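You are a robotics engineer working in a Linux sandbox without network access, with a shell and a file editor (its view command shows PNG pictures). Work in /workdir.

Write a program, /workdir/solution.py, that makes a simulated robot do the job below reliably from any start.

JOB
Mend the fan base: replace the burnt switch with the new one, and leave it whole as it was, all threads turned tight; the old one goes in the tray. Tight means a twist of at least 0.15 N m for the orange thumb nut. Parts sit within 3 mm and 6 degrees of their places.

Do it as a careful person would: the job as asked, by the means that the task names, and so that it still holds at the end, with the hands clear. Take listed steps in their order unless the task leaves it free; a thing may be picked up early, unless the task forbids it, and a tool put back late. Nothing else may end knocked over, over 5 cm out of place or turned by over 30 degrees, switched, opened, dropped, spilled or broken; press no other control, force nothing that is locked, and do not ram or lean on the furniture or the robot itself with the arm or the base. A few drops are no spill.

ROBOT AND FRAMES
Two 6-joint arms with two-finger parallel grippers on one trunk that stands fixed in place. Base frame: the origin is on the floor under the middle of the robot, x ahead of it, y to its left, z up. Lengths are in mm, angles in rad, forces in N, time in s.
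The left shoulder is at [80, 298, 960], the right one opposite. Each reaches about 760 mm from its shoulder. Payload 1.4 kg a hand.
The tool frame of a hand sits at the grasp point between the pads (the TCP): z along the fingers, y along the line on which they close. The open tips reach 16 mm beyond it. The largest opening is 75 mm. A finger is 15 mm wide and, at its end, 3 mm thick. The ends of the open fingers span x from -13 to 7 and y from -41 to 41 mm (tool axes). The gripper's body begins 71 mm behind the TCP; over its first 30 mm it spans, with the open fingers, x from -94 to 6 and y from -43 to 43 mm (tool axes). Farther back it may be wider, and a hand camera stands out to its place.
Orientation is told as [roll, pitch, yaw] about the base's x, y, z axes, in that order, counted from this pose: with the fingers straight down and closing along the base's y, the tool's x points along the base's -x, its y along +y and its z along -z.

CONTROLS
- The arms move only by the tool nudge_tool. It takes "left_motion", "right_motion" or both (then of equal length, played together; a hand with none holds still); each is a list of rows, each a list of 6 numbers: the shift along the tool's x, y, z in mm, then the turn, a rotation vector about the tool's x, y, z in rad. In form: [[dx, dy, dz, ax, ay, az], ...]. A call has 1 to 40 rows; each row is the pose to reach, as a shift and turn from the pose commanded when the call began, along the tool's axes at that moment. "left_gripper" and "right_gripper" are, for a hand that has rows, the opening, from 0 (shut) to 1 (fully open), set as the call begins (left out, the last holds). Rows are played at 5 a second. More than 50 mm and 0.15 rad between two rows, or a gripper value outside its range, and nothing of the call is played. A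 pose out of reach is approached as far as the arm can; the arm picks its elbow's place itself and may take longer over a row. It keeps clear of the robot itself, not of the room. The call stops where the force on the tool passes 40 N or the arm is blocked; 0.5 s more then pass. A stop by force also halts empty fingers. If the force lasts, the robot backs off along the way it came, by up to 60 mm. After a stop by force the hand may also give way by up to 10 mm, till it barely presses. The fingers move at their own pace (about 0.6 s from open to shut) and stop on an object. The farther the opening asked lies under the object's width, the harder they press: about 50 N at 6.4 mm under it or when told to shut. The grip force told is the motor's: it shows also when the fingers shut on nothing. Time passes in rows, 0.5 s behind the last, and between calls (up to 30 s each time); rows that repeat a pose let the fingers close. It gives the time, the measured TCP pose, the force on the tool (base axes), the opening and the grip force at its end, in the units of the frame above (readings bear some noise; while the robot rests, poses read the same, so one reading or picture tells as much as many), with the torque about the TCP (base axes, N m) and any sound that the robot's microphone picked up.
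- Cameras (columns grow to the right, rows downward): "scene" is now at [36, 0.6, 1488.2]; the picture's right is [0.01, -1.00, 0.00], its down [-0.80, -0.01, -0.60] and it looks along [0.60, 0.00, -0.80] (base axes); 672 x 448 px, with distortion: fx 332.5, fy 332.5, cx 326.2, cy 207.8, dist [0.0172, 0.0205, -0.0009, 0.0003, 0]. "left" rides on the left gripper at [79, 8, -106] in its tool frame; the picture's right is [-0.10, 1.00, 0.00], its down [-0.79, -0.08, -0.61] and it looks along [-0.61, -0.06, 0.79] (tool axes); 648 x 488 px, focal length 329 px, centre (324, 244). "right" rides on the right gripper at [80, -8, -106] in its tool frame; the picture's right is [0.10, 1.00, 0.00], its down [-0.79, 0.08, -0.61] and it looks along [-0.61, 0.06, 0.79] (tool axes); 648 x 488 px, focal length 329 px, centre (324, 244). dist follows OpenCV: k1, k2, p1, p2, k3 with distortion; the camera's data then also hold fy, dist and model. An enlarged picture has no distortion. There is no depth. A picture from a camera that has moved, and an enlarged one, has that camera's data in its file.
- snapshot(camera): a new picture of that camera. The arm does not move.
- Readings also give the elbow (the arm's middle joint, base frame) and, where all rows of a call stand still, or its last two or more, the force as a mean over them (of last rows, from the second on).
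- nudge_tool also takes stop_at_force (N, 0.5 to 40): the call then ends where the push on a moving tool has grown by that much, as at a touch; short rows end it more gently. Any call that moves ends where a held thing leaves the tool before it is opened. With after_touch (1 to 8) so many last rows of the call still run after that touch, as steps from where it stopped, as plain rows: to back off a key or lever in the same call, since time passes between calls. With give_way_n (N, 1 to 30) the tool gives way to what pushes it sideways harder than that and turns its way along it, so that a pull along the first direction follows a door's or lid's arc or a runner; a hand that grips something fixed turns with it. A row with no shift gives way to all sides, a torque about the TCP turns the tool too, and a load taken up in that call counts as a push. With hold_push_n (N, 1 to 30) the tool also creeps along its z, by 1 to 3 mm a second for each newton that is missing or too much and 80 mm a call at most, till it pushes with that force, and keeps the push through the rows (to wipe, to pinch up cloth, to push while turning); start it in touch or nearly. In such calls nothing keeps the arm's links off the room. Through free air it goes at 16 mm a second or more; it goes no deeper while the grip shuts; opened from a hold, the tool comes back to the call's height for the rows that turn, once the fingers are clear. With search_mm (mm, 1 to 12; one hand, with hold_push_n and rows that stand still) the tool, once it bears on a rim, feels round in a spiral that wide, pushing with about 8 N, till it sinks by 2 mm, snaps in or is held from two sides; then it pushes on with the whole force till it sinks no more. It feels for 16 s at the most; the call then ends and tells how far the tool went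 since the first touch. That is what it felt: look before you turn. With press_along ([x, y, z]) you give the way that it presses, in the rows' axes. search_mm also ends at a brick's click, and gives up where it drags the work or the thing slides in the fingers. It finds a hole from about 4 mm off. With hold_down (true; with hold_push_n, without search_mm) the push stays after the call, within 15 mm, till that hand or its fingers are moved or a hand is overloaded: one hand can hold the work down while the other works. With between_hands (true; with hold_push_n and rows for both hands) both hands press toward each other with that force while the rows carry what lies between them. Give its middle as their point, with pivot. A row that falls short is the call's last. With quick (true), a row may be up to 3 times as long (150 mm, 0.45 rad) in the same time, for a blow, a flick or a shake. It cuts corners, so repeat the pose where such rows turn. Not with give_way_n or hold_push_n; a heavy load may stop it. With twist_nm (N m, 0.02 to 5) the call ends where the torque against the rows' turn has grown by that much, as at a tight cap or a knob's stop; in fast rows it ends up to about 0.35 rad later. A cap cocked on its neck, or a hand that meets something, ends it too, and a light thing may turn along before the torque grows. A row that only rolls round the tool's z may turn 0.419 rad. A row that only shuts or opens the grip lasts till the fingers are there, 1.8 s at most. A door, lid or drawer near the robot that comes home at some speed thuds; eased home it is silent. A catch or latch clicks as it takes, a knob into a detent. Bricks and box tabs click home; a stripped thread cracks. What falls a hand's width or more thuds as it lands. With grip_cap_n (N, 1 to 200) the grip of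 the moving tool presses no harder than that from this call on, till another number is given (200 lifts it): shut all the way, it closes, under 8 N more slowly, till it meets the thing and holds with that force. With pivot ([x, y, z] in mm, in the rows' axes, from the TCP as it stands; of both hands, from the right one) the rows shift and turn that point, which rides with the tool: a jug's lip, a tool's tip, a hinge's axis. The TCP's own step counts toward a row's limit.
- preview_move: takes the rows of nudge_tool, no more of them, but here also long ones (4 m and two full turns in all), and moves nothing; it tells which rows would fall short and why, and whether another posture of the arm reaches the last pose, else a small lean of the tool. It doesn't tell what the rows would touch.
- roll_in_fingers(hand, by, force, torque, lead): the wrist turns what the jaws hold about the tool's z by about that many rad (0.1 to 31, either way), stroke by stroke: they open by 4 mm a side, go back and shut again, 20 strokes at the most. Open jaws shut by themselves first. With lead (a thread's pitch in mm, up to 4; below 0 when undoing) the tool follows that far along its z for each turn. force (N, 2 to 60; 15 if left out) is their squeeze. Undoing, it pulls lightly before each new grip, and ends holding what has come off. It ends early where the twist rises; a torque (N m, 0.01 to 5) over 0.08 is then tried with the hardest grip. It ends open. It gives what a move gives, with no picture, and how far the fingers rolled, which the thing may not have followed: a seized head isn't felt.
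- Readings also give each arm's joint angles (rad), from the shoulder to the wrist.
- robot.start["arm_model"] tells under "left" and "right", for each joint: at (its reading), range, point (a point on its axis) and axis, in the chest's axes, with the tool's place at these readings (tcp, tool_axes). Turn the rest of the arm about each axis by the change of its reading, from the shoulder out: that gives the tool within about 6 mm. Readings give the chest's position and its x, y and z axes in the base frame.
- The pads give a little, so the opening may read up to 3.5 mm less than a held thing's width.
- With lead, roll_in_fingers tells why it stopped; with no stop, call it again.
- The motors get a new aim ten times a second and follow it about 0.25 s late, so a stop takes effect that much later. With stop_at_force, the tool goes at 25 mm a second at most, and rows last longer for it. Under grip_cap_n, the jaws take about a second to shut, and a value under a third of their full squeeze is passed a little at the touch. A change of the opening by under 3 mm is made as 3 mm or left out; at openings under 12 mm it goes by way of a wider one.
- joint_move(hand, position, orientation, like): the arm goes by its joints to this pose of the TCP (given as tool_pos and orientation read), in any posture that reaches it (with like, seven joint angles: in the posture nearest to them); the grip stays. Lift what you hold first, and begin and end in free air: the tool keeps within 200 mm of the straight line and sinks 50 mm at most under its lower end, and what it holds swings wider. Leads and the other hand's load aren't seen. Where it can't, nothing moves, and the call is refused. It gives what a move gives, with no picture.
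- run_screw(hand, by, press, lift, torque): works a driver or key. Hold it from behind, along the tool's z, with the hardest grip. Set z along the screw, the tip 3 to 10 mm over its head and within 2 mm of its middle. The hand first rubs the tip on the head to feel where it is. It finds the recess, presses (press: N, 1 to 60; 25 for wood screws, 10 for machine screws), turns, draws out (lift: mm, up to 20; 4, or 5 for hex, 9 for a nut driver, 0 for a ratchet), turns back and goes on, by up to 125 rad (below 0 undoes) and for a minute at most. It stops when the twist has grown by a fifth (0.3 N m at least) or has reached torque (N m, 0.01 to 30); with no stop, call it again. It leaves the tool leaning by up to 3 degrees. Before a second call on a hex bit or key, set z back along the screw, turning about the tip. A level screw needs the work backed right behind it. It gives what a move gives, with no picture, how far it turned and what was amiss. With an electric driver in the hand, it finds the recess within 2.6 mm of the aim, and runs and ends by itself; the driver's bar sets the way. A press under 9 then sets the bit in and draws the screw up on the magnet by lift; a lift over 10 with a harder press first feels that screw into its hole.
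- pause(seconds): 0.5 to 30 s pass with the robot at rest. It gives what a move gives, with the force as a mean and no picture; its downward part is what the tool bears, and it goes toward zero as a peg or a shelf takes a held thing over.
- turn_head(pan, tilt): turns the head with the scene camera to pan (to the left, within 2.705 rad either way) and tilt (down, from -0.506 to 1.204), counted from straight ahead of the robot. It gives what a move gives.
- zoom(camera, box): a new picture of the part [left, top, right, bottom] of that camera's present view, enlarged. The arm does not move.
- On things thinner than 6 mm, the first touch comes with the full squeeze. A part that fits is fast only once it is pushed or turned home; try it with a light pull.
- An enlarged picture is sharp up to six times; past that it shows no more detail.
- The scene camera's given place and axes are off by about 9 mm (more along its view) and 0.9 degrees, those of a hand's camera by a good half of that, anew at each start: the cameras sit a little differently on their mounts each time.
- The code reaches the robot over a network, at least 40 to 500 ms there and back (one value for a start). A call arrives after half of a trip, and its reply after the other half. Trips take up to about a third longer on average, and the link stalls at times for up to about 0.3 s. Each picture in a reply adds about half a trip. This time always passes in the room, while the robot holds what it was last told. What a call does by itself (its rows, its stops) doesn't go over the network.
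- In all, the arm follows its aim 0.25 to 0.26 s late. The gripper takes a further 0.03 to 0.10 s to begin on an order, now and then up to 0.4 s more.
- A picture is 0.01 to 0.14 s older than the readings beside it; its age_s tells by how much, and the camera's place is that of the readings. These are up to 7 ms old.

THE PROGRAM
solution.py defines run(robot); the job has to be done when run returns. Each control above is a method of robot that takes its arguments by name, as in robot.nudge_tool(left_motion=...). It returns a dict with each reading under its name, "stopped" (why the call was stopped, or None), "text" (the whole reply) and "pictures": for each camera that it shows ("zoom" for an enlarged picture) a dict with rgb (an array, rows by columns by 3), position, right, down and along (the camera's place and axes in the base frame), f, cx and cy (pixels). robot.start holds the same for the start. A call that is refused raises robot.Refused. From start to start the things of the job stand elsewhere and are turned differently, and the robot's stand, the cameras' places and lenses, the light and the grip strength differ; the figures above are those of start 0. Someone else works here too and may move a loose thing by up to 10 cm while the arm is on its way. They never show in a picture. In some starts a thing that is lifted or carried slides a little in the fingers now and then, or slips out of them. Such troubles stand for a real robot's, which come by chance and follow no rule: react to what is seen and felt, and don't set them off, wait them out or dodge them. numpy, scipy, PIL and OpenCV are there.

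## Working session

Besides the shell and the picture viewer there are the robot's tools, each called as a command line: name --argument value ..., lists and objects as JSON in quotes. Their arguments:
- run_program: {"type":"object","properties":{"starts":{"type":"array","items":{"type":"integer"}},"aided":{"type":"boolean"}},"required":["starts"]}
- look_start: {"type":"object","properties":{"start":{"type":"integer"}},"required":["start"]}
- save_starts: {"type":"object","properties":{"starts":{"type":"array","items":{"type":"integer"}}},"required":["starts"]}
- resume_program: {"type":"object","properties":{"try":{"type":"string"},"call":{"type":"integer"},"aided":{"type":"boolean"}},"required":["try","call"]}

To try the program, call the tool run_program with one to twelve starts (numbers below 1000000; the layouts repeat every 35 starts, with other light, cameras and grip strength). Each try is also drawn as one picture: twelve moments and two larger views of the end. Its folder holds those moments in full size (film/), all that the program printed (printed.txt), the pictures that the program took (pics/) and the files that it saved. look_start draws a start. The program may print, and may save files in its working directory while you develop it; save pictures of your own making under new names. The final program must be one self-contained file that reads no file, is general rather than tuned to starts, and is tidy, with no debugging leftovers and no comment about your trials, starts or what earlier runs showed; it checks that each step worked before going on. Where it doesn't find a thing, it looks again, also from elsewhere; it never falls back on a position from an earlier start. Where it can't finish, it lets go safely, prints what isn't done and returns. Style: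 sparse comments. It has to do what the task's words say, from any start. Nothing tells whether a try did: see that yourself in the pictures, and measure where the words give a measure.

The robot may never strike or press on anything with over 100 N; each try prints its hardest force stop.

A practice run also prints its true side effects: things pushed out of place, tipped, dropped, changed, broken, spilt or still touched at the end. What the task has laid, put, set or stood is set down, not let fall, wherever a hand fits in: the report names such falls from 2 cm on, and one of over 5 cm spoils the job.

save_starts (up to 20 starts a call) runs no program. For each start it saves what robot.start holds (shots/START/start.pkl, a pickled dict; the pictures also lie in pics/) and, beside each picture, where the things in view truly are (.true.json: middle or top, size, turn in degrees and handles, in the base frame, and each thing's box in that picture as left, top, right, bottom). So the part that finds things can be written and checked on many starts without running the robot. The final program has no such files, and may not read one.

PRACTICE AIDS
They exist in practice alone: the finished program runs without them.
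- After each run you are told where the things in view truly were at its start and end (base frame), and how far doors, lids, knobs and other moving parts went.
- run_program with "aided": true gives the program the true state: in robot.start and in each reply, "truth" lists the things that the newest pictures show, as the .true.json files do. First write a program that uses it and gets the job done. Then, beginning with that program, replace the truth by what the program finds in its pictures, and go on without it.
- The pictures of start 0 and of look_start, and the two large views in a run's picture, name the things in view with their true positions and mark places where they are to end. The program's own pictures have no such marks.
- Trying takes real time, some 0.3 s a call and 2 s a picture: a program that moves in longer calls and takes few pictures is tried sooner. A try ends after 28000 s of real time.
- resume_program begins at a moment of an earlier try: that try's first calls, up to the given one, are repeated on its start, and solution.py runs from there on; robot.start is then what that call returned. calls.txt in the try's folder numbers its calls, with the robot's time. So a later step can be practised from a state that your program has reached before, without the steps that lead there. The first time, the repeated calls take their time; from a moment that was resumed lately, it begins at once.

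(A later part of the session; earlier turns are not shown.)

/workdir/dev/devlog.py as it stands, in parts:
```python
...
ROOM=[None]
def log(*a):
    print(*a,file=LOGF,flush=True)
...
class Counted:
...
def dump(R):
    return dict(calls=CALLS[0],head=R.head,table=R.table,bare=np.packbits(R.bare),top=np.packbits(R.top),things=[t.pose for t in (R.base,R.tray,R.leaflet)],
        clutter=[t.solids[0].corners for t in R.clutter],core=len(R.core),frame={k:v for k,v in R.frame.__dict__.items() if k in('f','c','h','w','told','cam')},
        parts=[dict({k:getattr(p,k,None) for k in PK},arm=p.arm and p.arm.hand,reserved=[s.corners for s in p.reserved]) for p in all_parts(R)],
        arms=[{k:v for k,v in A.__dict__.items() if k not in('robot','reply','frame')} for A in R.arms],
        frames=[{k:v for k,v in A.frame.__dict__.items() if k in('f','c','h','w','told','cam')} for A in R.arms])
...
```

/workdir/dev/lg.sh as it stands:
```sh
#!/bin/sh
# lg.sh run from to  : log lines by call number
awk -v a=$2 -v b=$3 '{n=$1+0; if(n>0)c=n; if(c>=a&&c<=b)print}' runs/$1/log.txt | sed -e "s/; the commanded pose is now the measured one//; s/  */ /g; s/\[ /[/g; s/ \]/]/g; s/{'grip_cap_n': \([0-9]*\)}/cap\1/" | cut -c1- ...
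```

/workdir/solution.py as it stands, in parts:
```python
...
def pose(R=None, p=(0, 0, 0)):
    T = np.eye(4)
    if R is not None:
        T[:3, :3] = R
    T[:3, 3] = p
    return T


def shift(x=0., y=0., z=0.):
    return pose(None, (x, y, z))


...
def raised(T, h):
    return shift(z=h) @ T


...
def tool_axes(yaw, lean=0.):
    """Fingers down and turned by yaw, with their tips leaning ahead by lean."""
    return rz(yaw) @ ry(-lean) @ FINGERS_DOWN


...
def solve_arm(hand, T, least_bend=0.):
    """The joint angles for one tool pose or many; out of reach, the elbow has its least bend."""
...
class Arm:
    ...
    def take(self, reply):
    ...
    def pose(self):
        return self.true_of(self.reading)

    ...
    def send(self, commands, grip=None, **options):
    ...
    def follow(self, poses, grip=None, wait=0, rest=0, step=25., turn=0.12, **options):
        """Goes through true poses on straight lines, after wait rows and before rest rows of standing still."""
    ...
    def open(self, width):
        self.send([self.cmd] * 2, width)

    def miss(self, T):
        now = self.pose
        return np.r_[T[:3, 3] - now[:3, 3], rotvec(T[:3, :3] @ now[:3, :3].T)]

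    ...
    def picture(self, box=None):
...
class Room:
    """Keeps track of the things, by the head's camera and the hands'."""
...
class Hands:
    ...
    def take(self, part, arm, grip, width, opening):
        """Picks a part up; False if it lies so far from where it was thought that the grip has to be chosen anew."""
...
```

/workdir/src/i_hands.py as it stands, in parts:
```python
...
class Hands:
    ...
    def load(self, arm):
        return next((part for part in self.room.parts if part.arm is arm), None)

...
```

View /workdir/dev/a.png

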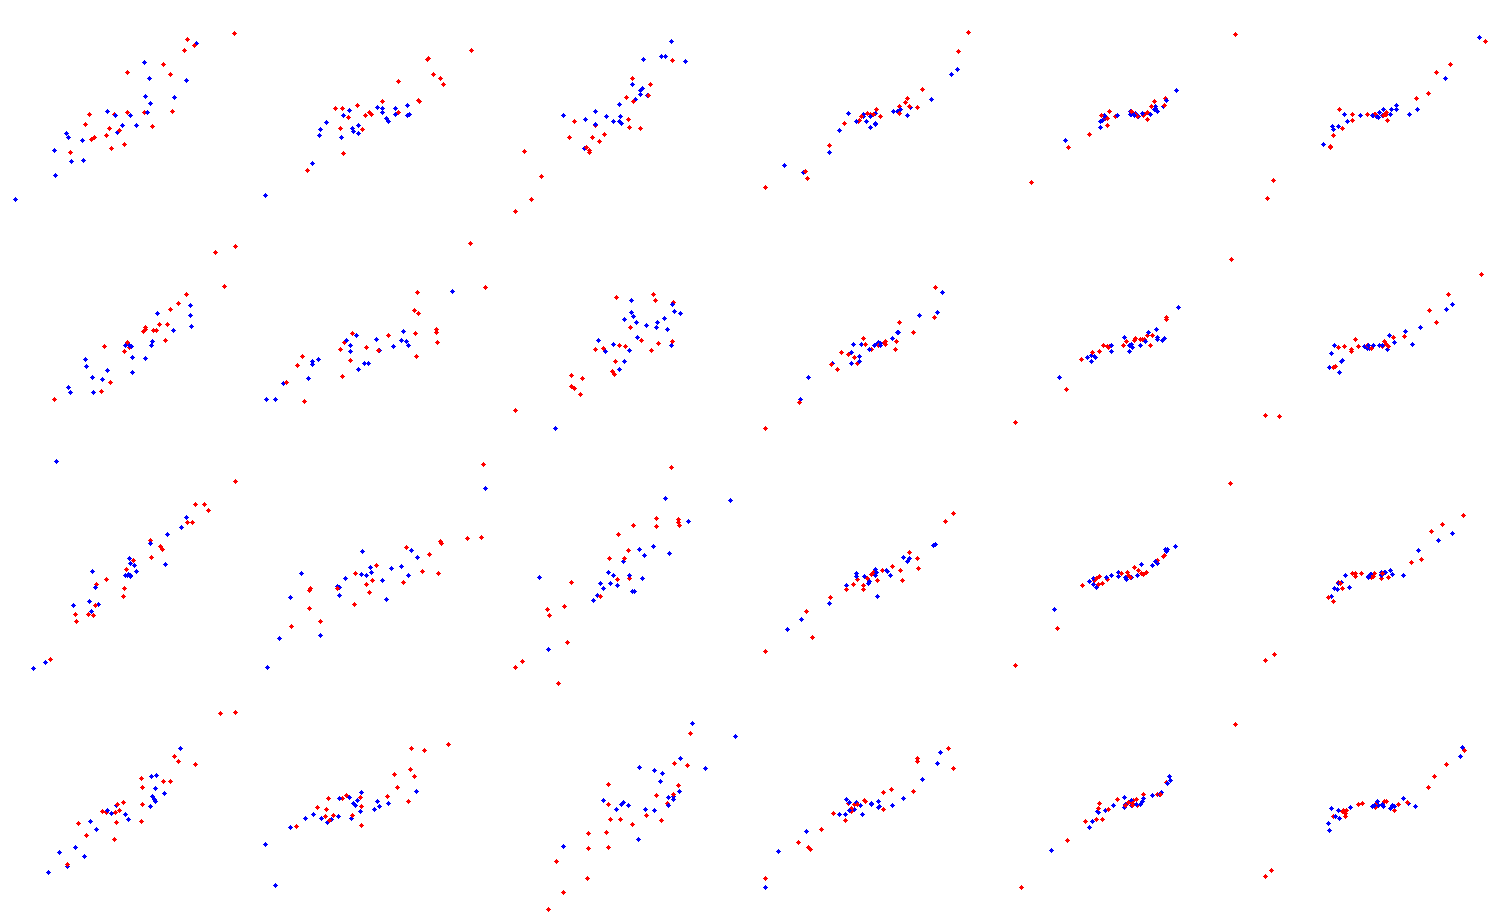

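```bash
cd /workdir; cat > dev/exp2.py <<'EOF'
def run(robot):
    robot=Counted(robot); R=ROOM[0]=Room(robot); rng=np.random.default_rng(1); data=[]
    A=R.arms[0]
    def note(tag):
        log(tag,(A.reading[:3,3]-A.cmd[:3,3]).round(1),((solve_arm('left',A.reading)-solve_arm('left',A.cmd))*1e3).round(),A.force.round(1))
    for T in (pose(tool_axes(-0.3,0.0),(400,260,960)),pose(tool_axes(0.5,0.4),(540,200,930))):
        for mode in ('rows','pause','sleep','long'):
            A.follow([raised(T,25)],rest=1); A.follow([T]); note('arrive')
            for k in range(7 if mode!='long' else 3):
                if mode=='rows': A.send([A.cmd])
                elif mode=='long': A.send([A.cmd]*12)
                elif mode=='pause': A.take(robot.pause(seconds=0.7))
                else:
                    if k>2: break
                    time.sleep(1.5); A.picture([0,0,100,80])
                note(mode)
        A.follow([raised(T,25)],rest=1); A.follow([T]); note('arrive')
        for d in ([.5,0,0],[0,.5,0],[0,0,-.5]):
          for k in range(8):
            A.send([shift(*np.array(d)*(1 if k<4 else -1))@A.cmd]); log(d,(A.reading[:3,3]-T[:3,3]).round(1),'cmd',(A.cmd[:3,3]-T[:3,3]).round(1))
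EOF
cat src/*.py dev/devlog.py dev/exp2.py > solution.py
```

```text
(no output)
```

run_program --starts '[8]' --aided true

```text
start 8: the program ran to its end; ended at 119 s after 108 calls; force stops 0; side effects: none; picture: runs/020_start8/film.png
truly, at the start (base frame, mm): black base cover middle [530.0, 150.0, 838.0], turned -90.0 degrees; new switch middle [336.0, 164.0, 748.0], turned 180.0 degrees; orange thumb nut middle [474.0, 218.0, 828.0], turned -90.0 degrees; orange thumb nut middle [586.0, 82.0, 828.0], turned -90.0 degrees; scrap top [606.0, -67.0, 744.0], turned -54.0 degrees; switch block middle [420.0, -90.0, 745.0], turned -90.0 degrees; tray middle [606.0, -67.0, 754.0], turned -54.0 degrees
truly, at the end (base frame, mm): black base cover middle [530.0, 150.0, 838.0], turned -90.0 degrees; new switch middle [336.0, 164.0, 748.0], turned 180.0 degrees; orange thumb nut middle [474.0, 218.0, 828.0], turned -90.0 degrees; orange thumb nut middle [586.0, 82.0, 828.0], turned -90.0 degrees; scrap top [606.0, -67.0, 744.0], turned -54.0 degrees; switch block middle [420.0, -90.0, 745.0], turned -90.0 degrees; tray middle [606.0, -67.0, 754.0], turned -54.0 degrees; leaflet middle [825.0, 46.0, 873.0], turned -81.0 degrees
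```

```bash
cd /workdir; grep -v "^ *[0-9]* [0-9]* l n" runs/020_start8/log.txt | sed 's/  */ /g; s/\[ /[/g; s/ \]/]/g; s/\. / /g; s/\.\]/]/g'
```

```text
arrive [-5.2 1.3 2.2] [0 0 -5 27 6 7] [1.1 0.6 0.2]
rows [-1.8 1 1] [-1 1 -3 11 4 6] [1.5 -0.4 0.7]
rows [-1.9 1 1] [-1 0 -3 11 4 6] [1.5 -0.4 0.9]
rows [-1.9 1 0.9] [-1 0 -2 10 4 6] [1.3 -0.4 0.1]
rows [-1.9 1 0.9] [-1 0 -2 10 4 6] [0.8 -0.2 0.9]
rows [-2 1.1 0.9] [-1 -0 -2 10 4 6] [1.5 0.1 0.4]
rows [-2 1.1 0.9] [-1 -0 -2 10 4 6] [1.1 -0.3 0.4]
rows [-2 1.1 0.9] [-1 -0 -2 10 4 6] [1.2 -0.2 0.4]
arrive [-4.8 0.4 1.9] [2 1 -4 24 5 7] [1.6 0 1.2]
pause [-1.7 0.1 0.3] [2 2 -2 9 4 7] [1.8 -0.4 0.7]
pause [-1.8 0.1 0.3] [2 1 -1 8 4 7] [1.7 -0.1 0.6]
pause [-1.8 0.1 0.2] [2 1 -1 8 4 7] [1.5 -0.3 0.7]
pause [-1.8 0.1 0.2] [2 1 -1 8 4 7] [1.6 -0.5 0.5]
pause [-1.9 0.1 0.2] [2 1 -0 8 4 7] [1.3 -0.5 0.3]
pause [-1.9 0.1 0.2] [2 1 -0 8 4 7] [1.1 0 0.4]
pause [-1.9 0.1 0.2] [2 1 -0 8 4 7] [1.2 -0 0.3]
arrive [-4.5 0.5 1.5] [2 4 -7 26 6 7] [2 -0.4 0.6]
sleep [-0.9 0.5 0.7] [1 5 -8 12 6 6] [2 -0.4 0.6]
sleep [-0.9 0.5 0.7] [1 5 -8 12 6 6] [2 -0.4 0.6]
sleep [-0.9 0.5 0.7] [1 5 -8 12 6 6] [2 -0.4 0.6]
arrive [-4.5 1.3 1.6] [-0 2 -6 25 5 7] [1.8 -0.5 0.7]
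long [-1.7 0.8 0.4] [0 2 -3 10 6 6] [1.9 -0.4 0.8]
long [-1.8 0.8 0.4] [0 2 -2 10 6 6] [1.6 -0.2 0.5]
long [-1.8 0.8 0.4] [0 2 -2 10 6 6] [1.5 -0.4 0.3]
arrive [-5.6 1.1 0.8] [1 -0 2 22 6 6] [2.6 -0.4 0.8]
[0.5, 0, 0] [-2.1 0.8 -0.4] cmd [0.5 0 0]
[0.5, 0, 0] [-0.2 0.8 0.8] cmd [1 0 0]
[0.5, 0, 0] [-0.1 0.3 0.7] cmd [1.5 0 0]
[0.5, 0, 0] [-0.1 0.3 0.7] cmd [2 0 0]
[0.5, 0, 0] [-0.1 0.3 0.7] cmd [1.5 0 0]
[0.5, 0, 0] [0 0.3 0.7] cmd [1 0 0]
[0.5, 0, 0] [-1 0.5 -0.1] cmd [0.5 0 0]
[0.5, 0, 0] [-1 0.5 -0.1] cmd [0 0 0]
[0, 0.5, 0] [-1 0.5 -0.1] cmd [0 0.5 0]
[0, 0.5, 0] [-1.2 1.2 -0.1] cmd [0 1 0]
[0, 0.5, 0] [-1.3 1.3 0] cmd [0 1.5 0]
[0, 0.5, 0] [-0.8 2.6 0] cmd [0 2 0]
[0, 0.5, 0] [-0.9 2.2 0] cmd [0 1.5 0]
[0, 0.5, 0] [-0.6 1.8 0.1] cmd [0 1 0]
[0, 0.5, 0] [-0.6 1.6 0.1] cmd [0 0.5 0]
[0, 0.5, 0] [-0.9 0.7 -0.1] cmd [0 0 0]
[0, 0, -0.5] [-0.9 0.7 -0.1] cmd [0 0 -0.5]
[0, 0, -0.5] [-1 0.7 -0.5] cmd [0 0 -1]
[0, 0, -0.5] [-1.2 0.9 -1] cmd [0 0 -1.5]
[0, 0, -0.5] [-1.1 0.8 -1.1] cmd [0 0 -2]
[0, 0, -0.5] [-1.1 0.8 -1.1] cmd [0 0 -1.5]
[0, 0, -0.5] [-1.2 0.8 -1.1] cmd [0 0 -1]
[0, 0, -0.5] [-1.2 0.8 -1.1] cmd [0 0 -0.5]
[0, 0, -0.5] [-1.3 0.8 -0.9] cmd [0 0 0]
arrive [-6.4 0.5 -3.3] [2 6 -2 27 -3 -7] [5.3 -1.2 0.7]
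rows [-2 -0.6 -2.7] [1 6 -1 7 -3 -8] [4.1 -1.1 0.6]
rows [-2 -0.6 -2.7] [1 6 -1 7 -3 -8] [4 -1.3 0.9]
rows [-2 -0.6 -2.7] [1 6 -1 7 -3 -8] [3.8 -1.2 0.5]
rows [-2 -0.6 -2.7] [1 6 -1 7 -3 -8] [3.7 -0.9 1.1]
rows [-2 -0.6 -2.6] [1 6 -2 8 -3 -8] [3.9 -0.9 0.3]
rows [-2.1 -0.6 -2.6] [2 5 -1 7 -3 -8] [3.7 -0.8 0.5]
rows [-2.1 -0.6 -2.5] [2 5 -1 8 -3 -8] [3.3 -0.8 0.5]
arrive [-5.8 2.3 -3.7] [-3 8 -5 28 -5 -9] [3.9 -1.1 -0.4]
pause [-1.7 0.6 -2.9] [-1 6 -1 6 -4 -8] [0.8 -0.4 -0.6]
pause [-1.6 0.6 -2.7] [-1 7 -3 8 -4 -8] [-0.1 0.1 -0.9]
pause [-1.5 0.6 -2.6] [-1 7 -4 8 -4 -8] [-0.1 -0.2 -0.7]
pause [-1.4 0.6 -2.4] [-1 8 -6 10 -3 -6] [0.2 -0 -0.8]
pause [-1.5 0.6 -2.4] [-1 6 -2 7 -2 -6] [-0.1 -0.3 -0.6]
pause [-1.4 0.6 -2.3] [-1 4 0 5 -3 -7] [0.2 0 -0.3]
pause [-1.4 0.5 -2.2] [-1 5 -1 5 -3 -7] [0.4 0.2 -0.5]
arrive [-6.4 1.6 -3.6] [-1 6 -1 26 -4 -8] [4.4 -1.1 0.3]
sleep [-1.8 0.6 -2.7] [-0 6 -2 8 -2 -8] [4.4 -1.1 0.3]
sleep [-1.9 0.6 -2.7] [-0 5 -1 7 -2 -8] [4.4 -1.1 0.3]
sleep [-1.9 0.6 -2.5] [-0 5 -1 7 -2 -8] [4.4 -1.1 0.3]
arrive [-5.7 1.4 -3.1] [-1 9 -8 30 -3 -7] [3.4 -0.5 0]
long [-1.9 0.3 -2.5] [-1 5 0 6 -4 -8] [4 -1.1 0.6]
long [-2 0.3 -2.4] [-1 4 1 6 -4 -8] [3.5 -0.9 0.5]
long [-2 0.3 -2.2] [-1 4 -0 7 -4 -8] [2.8 -0.8 0.3]
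arrive [-6.8 1.4 -2.7] [-0 6 -4 31 -4 -7] [3.5 -1.4 0.1]
[0.5, 0, 0] [-2.2 0.5 -2.3] cmd [0.5 0 0]
[0.5, 0, 0] [-2 0.5 -2.3] cmd [1 0 0]
[0.5, 0, 0] [-0.3 0.5 -0.6] cmd [1.5 0 0]
[0.5, 0, 0] [-0.3 0.4 -0.5] cmd [2 0 0]
[0.5, 0, 0] [-0.2 0.4 -0.5] cmd [1.5 0 0]
[0.5, 0, 0] [-0.2 0.4 -0.5] cmd [1 0 0]
[0.5, 0, 0] [-0.9 0.4 -1] cmd [0.5 0 0]
[0.5, 0, 0] [-2.2 0.9 -2.6] cmd [0 0 0]
[0, 0.5, 0] [-2.1 0.4 -2.5] cmd [0 0.5 0]
[0, 0.5, 0] [-1.7 1.1 -2.1] cmd [0 1 0]
[0, 0.5, 0] [-2.1 1.4 -3] cmd [0 1.5 0]
[0, 0.5, 0] [-2.3 1.7 -2.8] cmd [0 2 0]
[0, 0.5, 0] [-2.4 1.7 -2.8] cmd [0 1.5 0]
[0, 0.5, 0] [-2.4 1.7 -2.7] cmd [0 1 0]
[0, 0.5, 0] [-2.5 1.2 -3.2] cmd [0 0.5 0]
[0, 0.5, 0] [-2.6 0.6 -3] cmd [0 0 0]
[0, 0, -0.5] [-2.1 0.4 -2.8] cmd [0 0 -0.5]
[0, 0, -0.5] [-2 0.3 -2.6] cmd [0 0 -1]
[0, 0, -0.5] [-2.2 0.8 -3.3] cmd [0 0 -1.5]
[0, 0, -0.5] [-2.2 0.8 -3.2] cmd [0 0 -2]
[0, 0, -0.5] [-2.2 0.8 -3.2] cmd [0 0 -1.5]
[0, 0, -0.5] [-2.2 0.8 -3.2] cmd [0 0 -1]
[0, 0, -0.5] [-2.3 0.8 -3.2] cmd [0 0 -0.5]
[0, 0, -0.5] [-2.3 0.3 -3] cmd [0 0 0]
```

```bash
cd /workdir; cat > dev/exp2.py <<'EOF'
def run(robot):
    robot=Counted(robot); R=ROOM[0]=Room(robot); rng=np.random.default_rng(1); data=[]
    A=R.arms[0]; out=[]
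    for T0 in (pose(tool_axes(-0.3,0.0),(400,260,940)),pose(tool_axes(0.5,0.4),(540,200,920)),pose(tool_axes(1.3,0.2),(480,250,920)),pose(tool_axes(-1.4,0.0),(330,330,920))):
      for rep in range(2):
        A.trim[:]=0; A.follow([raised(T0,40)],rest=1); row=[]
        for k in range(4):
            T=T0 if k<3 else shift(*rng.normal(0,1.2,2),-15)@T0
            A.follow([raised(T,10),raised(T,10),T],rest=2,step=5 if rep else 10)
            m=A.miss(T)[:3]; A.trim[:3]+=m; row.append(m)
        for k in range(1,6):
            A.follow([raised(T,-2*k)],rest=rep); m=A.miss(raised(T,-2*k))[:3]; A.trim[:2]+=0.5*m[:2]; row.append(m)
        out.append(row)
    pickle.dump(np.array(out),open('fr.pkl','wb'))
EOF
cat src/*.py dev/devlog.py dev/exp2.py > solution.py
```

```text
(no output)
```

run_program --starts '[2,8]' --aided true

```text
start 2: the program ran to its end; ended at 139 s after 80 calls; force stops 0; side effects: none; picture: runs/021_start2/film.png
truly, at the start (base frame, mm): black base cover middle [480.0, 150.0, 838.0], turned -90.0 degrees; new switch middle [346.0, -177.0, 748.0], turned -168.0 degrees; orange thumb nut middle [424.0, 218.0, 828.0], turned -90.0 degrees; orange thumb nut middle [536.0, 82.0, 828.0], turned -90.0 degrees; scrap top [506.0, -118.0, 744.0], turned -169.0 degrees; switch block middle [370.0, -90.0, 745.0], turned -90.0 degrees; tray middle [506.0, -118.0, 754.0], turned -169.0 degrees
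truly, at the end (base frame, mm): black base cover middle [480.0, 150.0, 838.0], turned -90.0 degrees; new switch middle [346.0, -177.0, 748.0], turned -168.0 degrees; orange thumb nut middle [424.0, 218.0, 828.0], turned -90.0 degrees; orange thumb nut middle [536.0, 82.0, 828.0], turned -90.0 degrees; scrap top [506.0, -118.0, 744.0], turned -169.0 degrees; switch block middle [370.0, -90.0, 745.0], turned -90.0 degrees; tray middle [506.0, -118.0, 754.0], turned -169.0 degrees; leaflet middle [760.0, 252.0, 873.0], turned -95.0 degrees

start 8: the program ran to its end; ended at 120 s after 80 calls; force stops 0; side effects: none; picture: runs/021_start8/film.png
truly, at the start (base frame, mm): black base cover middle [530.0, 150.0, 838.0], turned -90.0 degrees; new switch middle [336.0, 164.0, 748.0], turned 180.0 degrees; orange thumb nut middle [474.0, 218.0, 828.0], turned -90.0 degrees; orange thumb nut middle [586.0, 82.0, 828.0], turned -90.0 degrees; scrap top [606.0, -67.0, 744.0], turned -54.0 degrees; switch block middle [420.0, -90.0, 745.0], turned -90.0 degrees; tray middle [606.0, -67.0, 754.0], turned -54.0 degrees
truly, at the end (base frame, mm): black base cover middle [530.0, 150.0, 838.0], turned -90.0 degrees; new switch middle [336.0, 164.0, 748.0], turned 180.0 degrees; orange thumb nut middle [474.0, 218.0, 828.0], turned -90.0 degrees; orange thumb nut middle [586.0, 82.0, 828.0], turned -90.0 degrees; scrap top [606.0, -67.0, 744.0], turned -54.0 degrees; switch block middle [420.0, -90.0, 745.0], turned -90.0 degrees; tray middle [606.0, -67.0, 754.0], turned -54.0 degrees
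```

```bash
cd /workdir; python - <<'EOF'
import pickle,numpy as np
np.set_printoptions(precision=1,suppress=True,linewidth=200)
for s in (2,8):
    D=pickle.load(open(f'runs/021_start{s}/fr.pkl','rb'))
    for r in D: print('xy',np.linalg.norm(r[:,:2],axis=1),'z',r[:,2])
EOF
```

```text
xy [2.2 1.4 1.  0.6 0.3 0.2 0.5 0.1 0.4] z [ 0.1 -2.2  2.6 -1.3 -1.1 -1.4 -1.5 -2.  -2. ]
xy [1.3 1.1 2.  1.6 0.5 0.5 0.6 0.4 0.6] z [-0.  -2.1  3.6 -3.9  1.5  1.8  0.9  0.4  0.9]
xy [3.  0.4 0.7 0.6 0.4 0.8 1.2 0.2 1.3] z [ 2.6 -3.5 -0.4 -0.5  0.7 -0.8  1.5  0.8 -0.8]
xy [2.7 1.  0.7 0.7 0.4 0.5 0.4 0.7 0.4] z [ 2.4 -4.6  2.1 -0.2  0.8  1.4  0.5  1.6  0.3]
xy [1.5 0.3 0.4 0.9 0.4 0.4 0.2 1.4 0.6] z [ 0.3 -1.3 -0.6 -1.4  0.5  0.3 -0.2  1.   0.6]
xy [2.4 0.4 1.2 1.2 0.6 0.5 0.8 0.4 0.4] z [ 0.8 -3.4 -0.6  0.9  0.6 -0.5 -0.6 -0.6 -0. ]
xy [1.3 0.3 0.3 0.5 0.5 0.9 0.3 0.6 0.1] z [-2.  -0.2  0.4 -0.6  0.   0.5  0.  -0.6  0.1]
xy [1.6 0.4 0.7 0.7 0.6 0.3 0.6 0.7 0.6] z [-1.7 -0.1  0.6 -0.9  0.   0.7  0.7  0.4 -0.3]
xy [1.4 0.4 0.3 0.6 0.5 0.6 0.6 1.  0.4] z [-1.6 -0.4  0.  -0.2  0.  -0.1 -0.1 -0.3  0.6]
xy [1.2 0.4 0.8 0.8 0.7 0.5 0.2 0.3 0.4] z [ 0.3 -1.1 -0.  -1.1  0.3  0.4 -0.2 -0.4 -0.1]
xy [1.8 0.3 0.8 0.7 1.5 0.3 0.5 0.1 0.8] z [ 2.2 -2.6  1.  -2.9  2.5  0.8 -0.2  0.4 -0.7]
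xy [1.8 0.3 0.8 0.7 0.6 0.7 0.3 0.1 0.5] z [ 2.2 -3.5  1.1  1.6 -0.5 -2.  -1.3 -1.1 -0.8]
xy [2.  0.4 0.3 0.5 0.6 0.3 0.4 0.3 0.1] z [ 1.3 -2.5 -0.  -1.1  0.2  0.2 -0.2  0.3  0.1]
xy [2.  0.6 0.3 1.1 0.6 0.9 0.2 0.3 0.4] z [ 0.4 -1.5 -0.1 -1.3  1.3  1.3  0.9  0.   0. ]
xy [1.8 0.2 0.4 0.9 0.7 0.6 0.2 0.1 0.3] z [-1.4  0.1  0.3 -0.5  0.6  0.   0.1  0.  -0.3]
xy [1.4 0.4 0.3 0.3 0.3 0.2 0.2 0.2 0.3] z [-1.3 -0.1 -0.2 -0.6  0.4 -0.1  0.8  0.7  0.7]
```

```bash
cd /workdir; sh dev/lg.sh 018_start3 222 243 | grep -v " n1 " ; echo; sh dev/lg.sh 018_start0 318 391 | grep -v " n1 \|^ File\|^ [ ~a-zA-Z]" | cut -c1-150 | head -70; ls runs/018_start3/ov | tail -12 | tr '\n' ' '
```

```text
 222 572 l n2 [16.9 -231.4 43.] lag [-1.6 -0. 2.4] [-0.4 0.5 -0.6] F [-2. 0.9 0.8] M [0. 0.05 -0.02] w 15.1 
 230 579 l n2 g30 [18.6 -231.7 31.6] lag [-0.7 -0.3 1.1] [0. 0.2 -0.7] F [-2.4 2.1 0.6] M [0.01 0.04 -0.06] w 30.2 
 231 581 l n5 [20.1 -232.7 51.8] lag [0.9 -1. -4.6] [-0.4 0.3 -0.5] F [1.4 -0.9 -0.7] M [-0.03 -0.03 -0.02] w 30.2 
 232 sight fan base 1.0 17 change [-0.7 0.1 -1.] [0.05 0.11 0.]
 233 sight burnt switch 0.77 86 change [1. -0.9 -5.2] [0.12 0.2 -0.15]
 233 likeness -0.19
 234 sight fan base 1.0 17 change [-0.6 0. -0.9] [0.04 0.09 0.01]
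 235 recognise burnt switch 0 0 
 236 recognise burnt switch 0 0 
 237 recognise burnt switch 0 0 
 237 TROUBLE the burnt switch is not where it was
 238 586 l n2 g40 [19.6 -231.2 52.6] lag [0.4 0.5 -3.9] [0.1 0.4 -0.3] F [0.8 -0.6 -0.7] M [-0.03 0. -0.03] w 40.3 
 239 587 l n4 [21.5 -231.8 71.5] lag [1.2 -0.6 -4.3] [-0.2 0.1 -0.4] F [3.2 -3.2 -0.6] M [-0.02 -0.01 0.] w 40.3 
 240 sight fan base 1.0 18 change [-0.6 -0.1 -0.7] [0.03 0.08 -0.02]
 241 recognise burnt switch 0 0 
 242 recognise burnt switch 0 0 
 243 recognise burnt switch 0 0 

 318 680 r n2 [-164.9 -136.5 35.6] lag [-0.7 0.8 1.1] [0.7 0.3 -0.5] F [0.4 0.1 1.4] M [-0.03 0.02 -0.01] w 33.0 
 328 689 r n2 g48 [-162.7 -136.8 26.5] lag [0.6 0.4 1.6] [-0. -0.5 -0.] F [-0.5 -1. 1.1] M [0. -0.04 -0.01] w 48.2 
 329 690 r n5 [-162.7 -134.7 48.5] lag [-0.9 1.8 -4.6] [0.4 0.6 -0.2] F [0.8 0.7 -0.6] M [0.02 0.01 0.] w 48.2 
 330 sight fan base 0.93 39 change [1.2 -3.7 -5.3] [-0.27 0.3 -0.37]
 331 sight new switch 0.57 77 change [0.7 -0.3 -0.7] [-0.15 0. -0.19]
 331 likeness 0.65
 331 PLAN new switch from [-159.7 -146.2 7.1] tilt 0.0 yaw 59.9 left width 16.0 30.0 roll 0 lean 0 cost 0.39 
 332 700 r n38 [-273.2 -655.5 290.9] lag [-1.9 -1.5 -0.2] [-0.6 0.1 0.6] F [-1.3 0.9 -1.2] M [-0.06 0.05 0.01] w 48.2 
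 333 708 l n37 g30 [-158.1 -145.4 66.4] lag [2.2 1.7 1.] [-0.2 -0.6 0.5] F [-2. 1.8 0.3] M [0. -0.05 -0.04] w 30.2 
 334 sight fan base 1.0 13 change [1.4 -1.8 1.1] [-0.23 -0.23 -0.11]
 335 sight new switch 0.79 107 change [1. 3.2 5.8] [-0.5 -0.32 0.48]
 335 likeness 0.68
 336 709 l n3 [-158.2 -147.5 45.5] lag [1.5 2.7 2.1] [0.3 -0. 0.5] F [-2.9 1.9 0.4] M [0.03 0.03 0.01] w 30.2 
 338 sight fan base 1.0 12 change [-0.4 0.3 -0.1] [0.04 0.04 0.02]
 339 sight new switch 0.7 94 change [-0.4 0.8 0.3] [-0.03 0.05 -0.03]
 339 likeness 0.71
 340 712 l n2 [-159.3 -151.3 28.] lag [1.3 1.6 1.6] [0.1 -0.1 0.3] F [-0.1 0.4 0.4] M [0.02 0. 0.03] w 30.2 
 345 717 l n2 g0 [-157.7 -152.6 28.9] lag [3.1 -0.9 1.] [-0.1 -0.2 0.3] F [-1.8 2.2 0.3] M [-0.05 -0.02 -0.01] w 15.1 cap30 
 346 719 l n10 [-157.9 -150.7 70.4] lag [2.9 1. -2.4] [0.1 -0.1 0.3] F [0.3 0.6 -1.8] M [0.02 0. 0.] w 15.1 
 347 measure new switch 0.72 79 change [0.3 -0. -1.4] [0.1 0.4 -0.]
 347 likeness 0.67
 347 PLACE new switch [0. -4. 39.] tilt 0.0 yaw -90.0 True
 348 728 l n39 [1. -0.5 105.1] lag [1.1 1.3 0.8] [-0.1 -0.1 -0.6] F [-1.7 0.5 0.5] M [0.01 0.02 0.] w 15.1 
 349 sight fan base 0.88 286 change [0.9 -3.6 0.3] [-0.2 -0.6 -0.37]
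 350 measure new switch 0.77 84 change [0.2 -0. -0.2] [-0.2 0.1 -0.]
 350 likeness 0.66
 351 730 l n2 [1.8 -2.3 104.8] lag [1.9 -0.6 0.6] [-0.3 -0.3 -0.5] F [-4.9 0.5 -0.4] M [0. 0. -0.02] w 15.1 
 354 TROUBLE the left arm: stopped in row 1 (left hand): the held thing left the tool
 355 733 l n2 g0 [-3.1 -1. 102.4] lag [-0.2 0. 0.2] [-0.1 -0. -0.] F [-0.3 0.2 -0.2] M [-0.01 0. -0.01] w 0.0 cap30 
 356 735 l n2 g30 [-3.1 -1.1 102.4] lag [-0.2 -0.1 0.2] [-0.1 -0. -0.] F [0. -0. 0.] M [-0.02 -0.01 0.02] w 30.0 
 357 736 l n5 [-3.5 -1.3 123.6] lag [-0.4 -0.2 -3.8] [-0. 0.1 -0.1] F [0.4 0.2 -0.4] M [0.02 -0.03 0.01] w 30.0 
 358 sight fan base 0.88 282 change [0.3 0.6 -1.1] [0.01 0.05 0.13]
 359 recognise new switch 0.76 0.88 [-2.3 -4.7 45.5] tilt 89.8 yaw -2.4
 359 PLAN new switch from [-2.3 -4.7 45.5] tilt 89.8 yaw -2.4 left width 34.0 48.0 roll 0 lean 5 cost 9.57 stops
 360 742 l n7 g48 [1.5 -15.6 96.8] lag [-2. -2.6 1.] [-0.3 0.2 -0.1] F [-4.2 1.2 0.1] M [-0.01 -0.01 0.] w 47.9 
 361 sight fan base 0.94 283 change [-0.4 -0.4 1.6] [-0.13 -0.09 0.]
 362 sight new switch 0.91 150 change [-0.2 -0.1 -0.3] [-0.14 -0.26 -0.24]
 362 likeness 0.73
 363 743 l n2 [0.2 -15.6 76.4] lag [-3.3 -2.7 2.3] [-0.5 0.3 -0.2] F [0.4 -0.2 2.] M [0.01 0.06 -0.05] w 47.9 
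 366 sight fan base 0.9 224 change [-0.3 -1.4 -0.3] [-0.06 -0.02 -0.2]
 367 sight new switch 0.79 130 change [0.1 -0.4 -0.1] [0.99 0.13 0.19]
 367 likeness 0.72
 368 746 l n2 [5.5 -9.9 57.6] lag [-1.4 -0.1 0.9] [0.3 0.2 0.2] F [-0.3 -0.4 0.7] M [0.02 0.05 -0.01] w 47.9 
 373 751 l n2 g0 [2. -13. 57.1] lag [-2.1 0.8 -4.1] [0.5 0.7 0.2] F [2.2 -0.6 -0.2] M [-0.01 0.03 -0.02] w 33.3 cap30 
 374 754 l n11 [5.3 -13.7 102.7] lag [1.2 0.1 -3.5] [0.3 0.1 0.1] F [-0.3 0.1 -1.7] M [0.01 -0.04 0.03] w 33.3 
 375 measure new switch 0.72 105 change [0.8 -0.1 -1.8] [0.2 0.3 -0.1]
 375 likeness 0.8
 375 PLACE new switch [-151.9 -129.8 8.2] tilt 90.0 yaw 179.4 False
 376 762 l n36 [-159.8 -119.6 41.2] lag [-1.9 2.5 -1.4] [0.8 0.2 0.6] F [2.2 -2.1 -1.] M [0.03 0.01 0.] w 33.0 
 377 sight fan base 0.98 42 change [1. 3.5 -1.9] [0.39 0.05 0.18]
 378 measure new switch 0.77 111 change [0. 0. 0.1] [-0. -0.5 -0.]
 378 likeness 0.78
 379 764 l n2 [-159.1 -121.4 29.7] lag [-1.3 0.8 3.9] [0.2 -0.1 0.3] F [-0.5 0.4 1.7] M [0.04 -0.03 0.] w 33.0 
 388 772 l n2 g48 [-155.5 -123.1 17.6] lag [2.4 0.4 1.9] [0.2 -0.6 0.5] F [1.6 -0.7 3.7] M [0.06 0.13 0.03] w 47.9 
 389 773 l n5 [-154.3 -124. 41.9] lag [1.3 0.5 -3.] [0.1 -0.2 0.4] F [0. -0.5 -1.1] M [0.01 -0.04 0.] w 48.2 
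 390 sight fan base 1.0 45 change [-0.1 0.4 -0.3] [0. -0.03 0.02]
 391 sight new switch 0.82 134 change [0.4 1.1 1.1] [0.01 -0.07 0.52]
 391 likeness 0.8
Traceback (most recent call last):
<run_path>.Trouble: the left arm: stopped in row 1 (left hand): the held thing left the tool

cpu 28.753930629
0246_rec.jpg 0248_sight.jpg 0253_sight.jpg 0254_sight.jpg 0255_sight.jpg 0257_rec.jpg 0259_sight.jpg 0260_sight.jpg 0261_sight.jpg 0267_sight.jpg 0273_rec.jpg 0275_sight.jpg 
```

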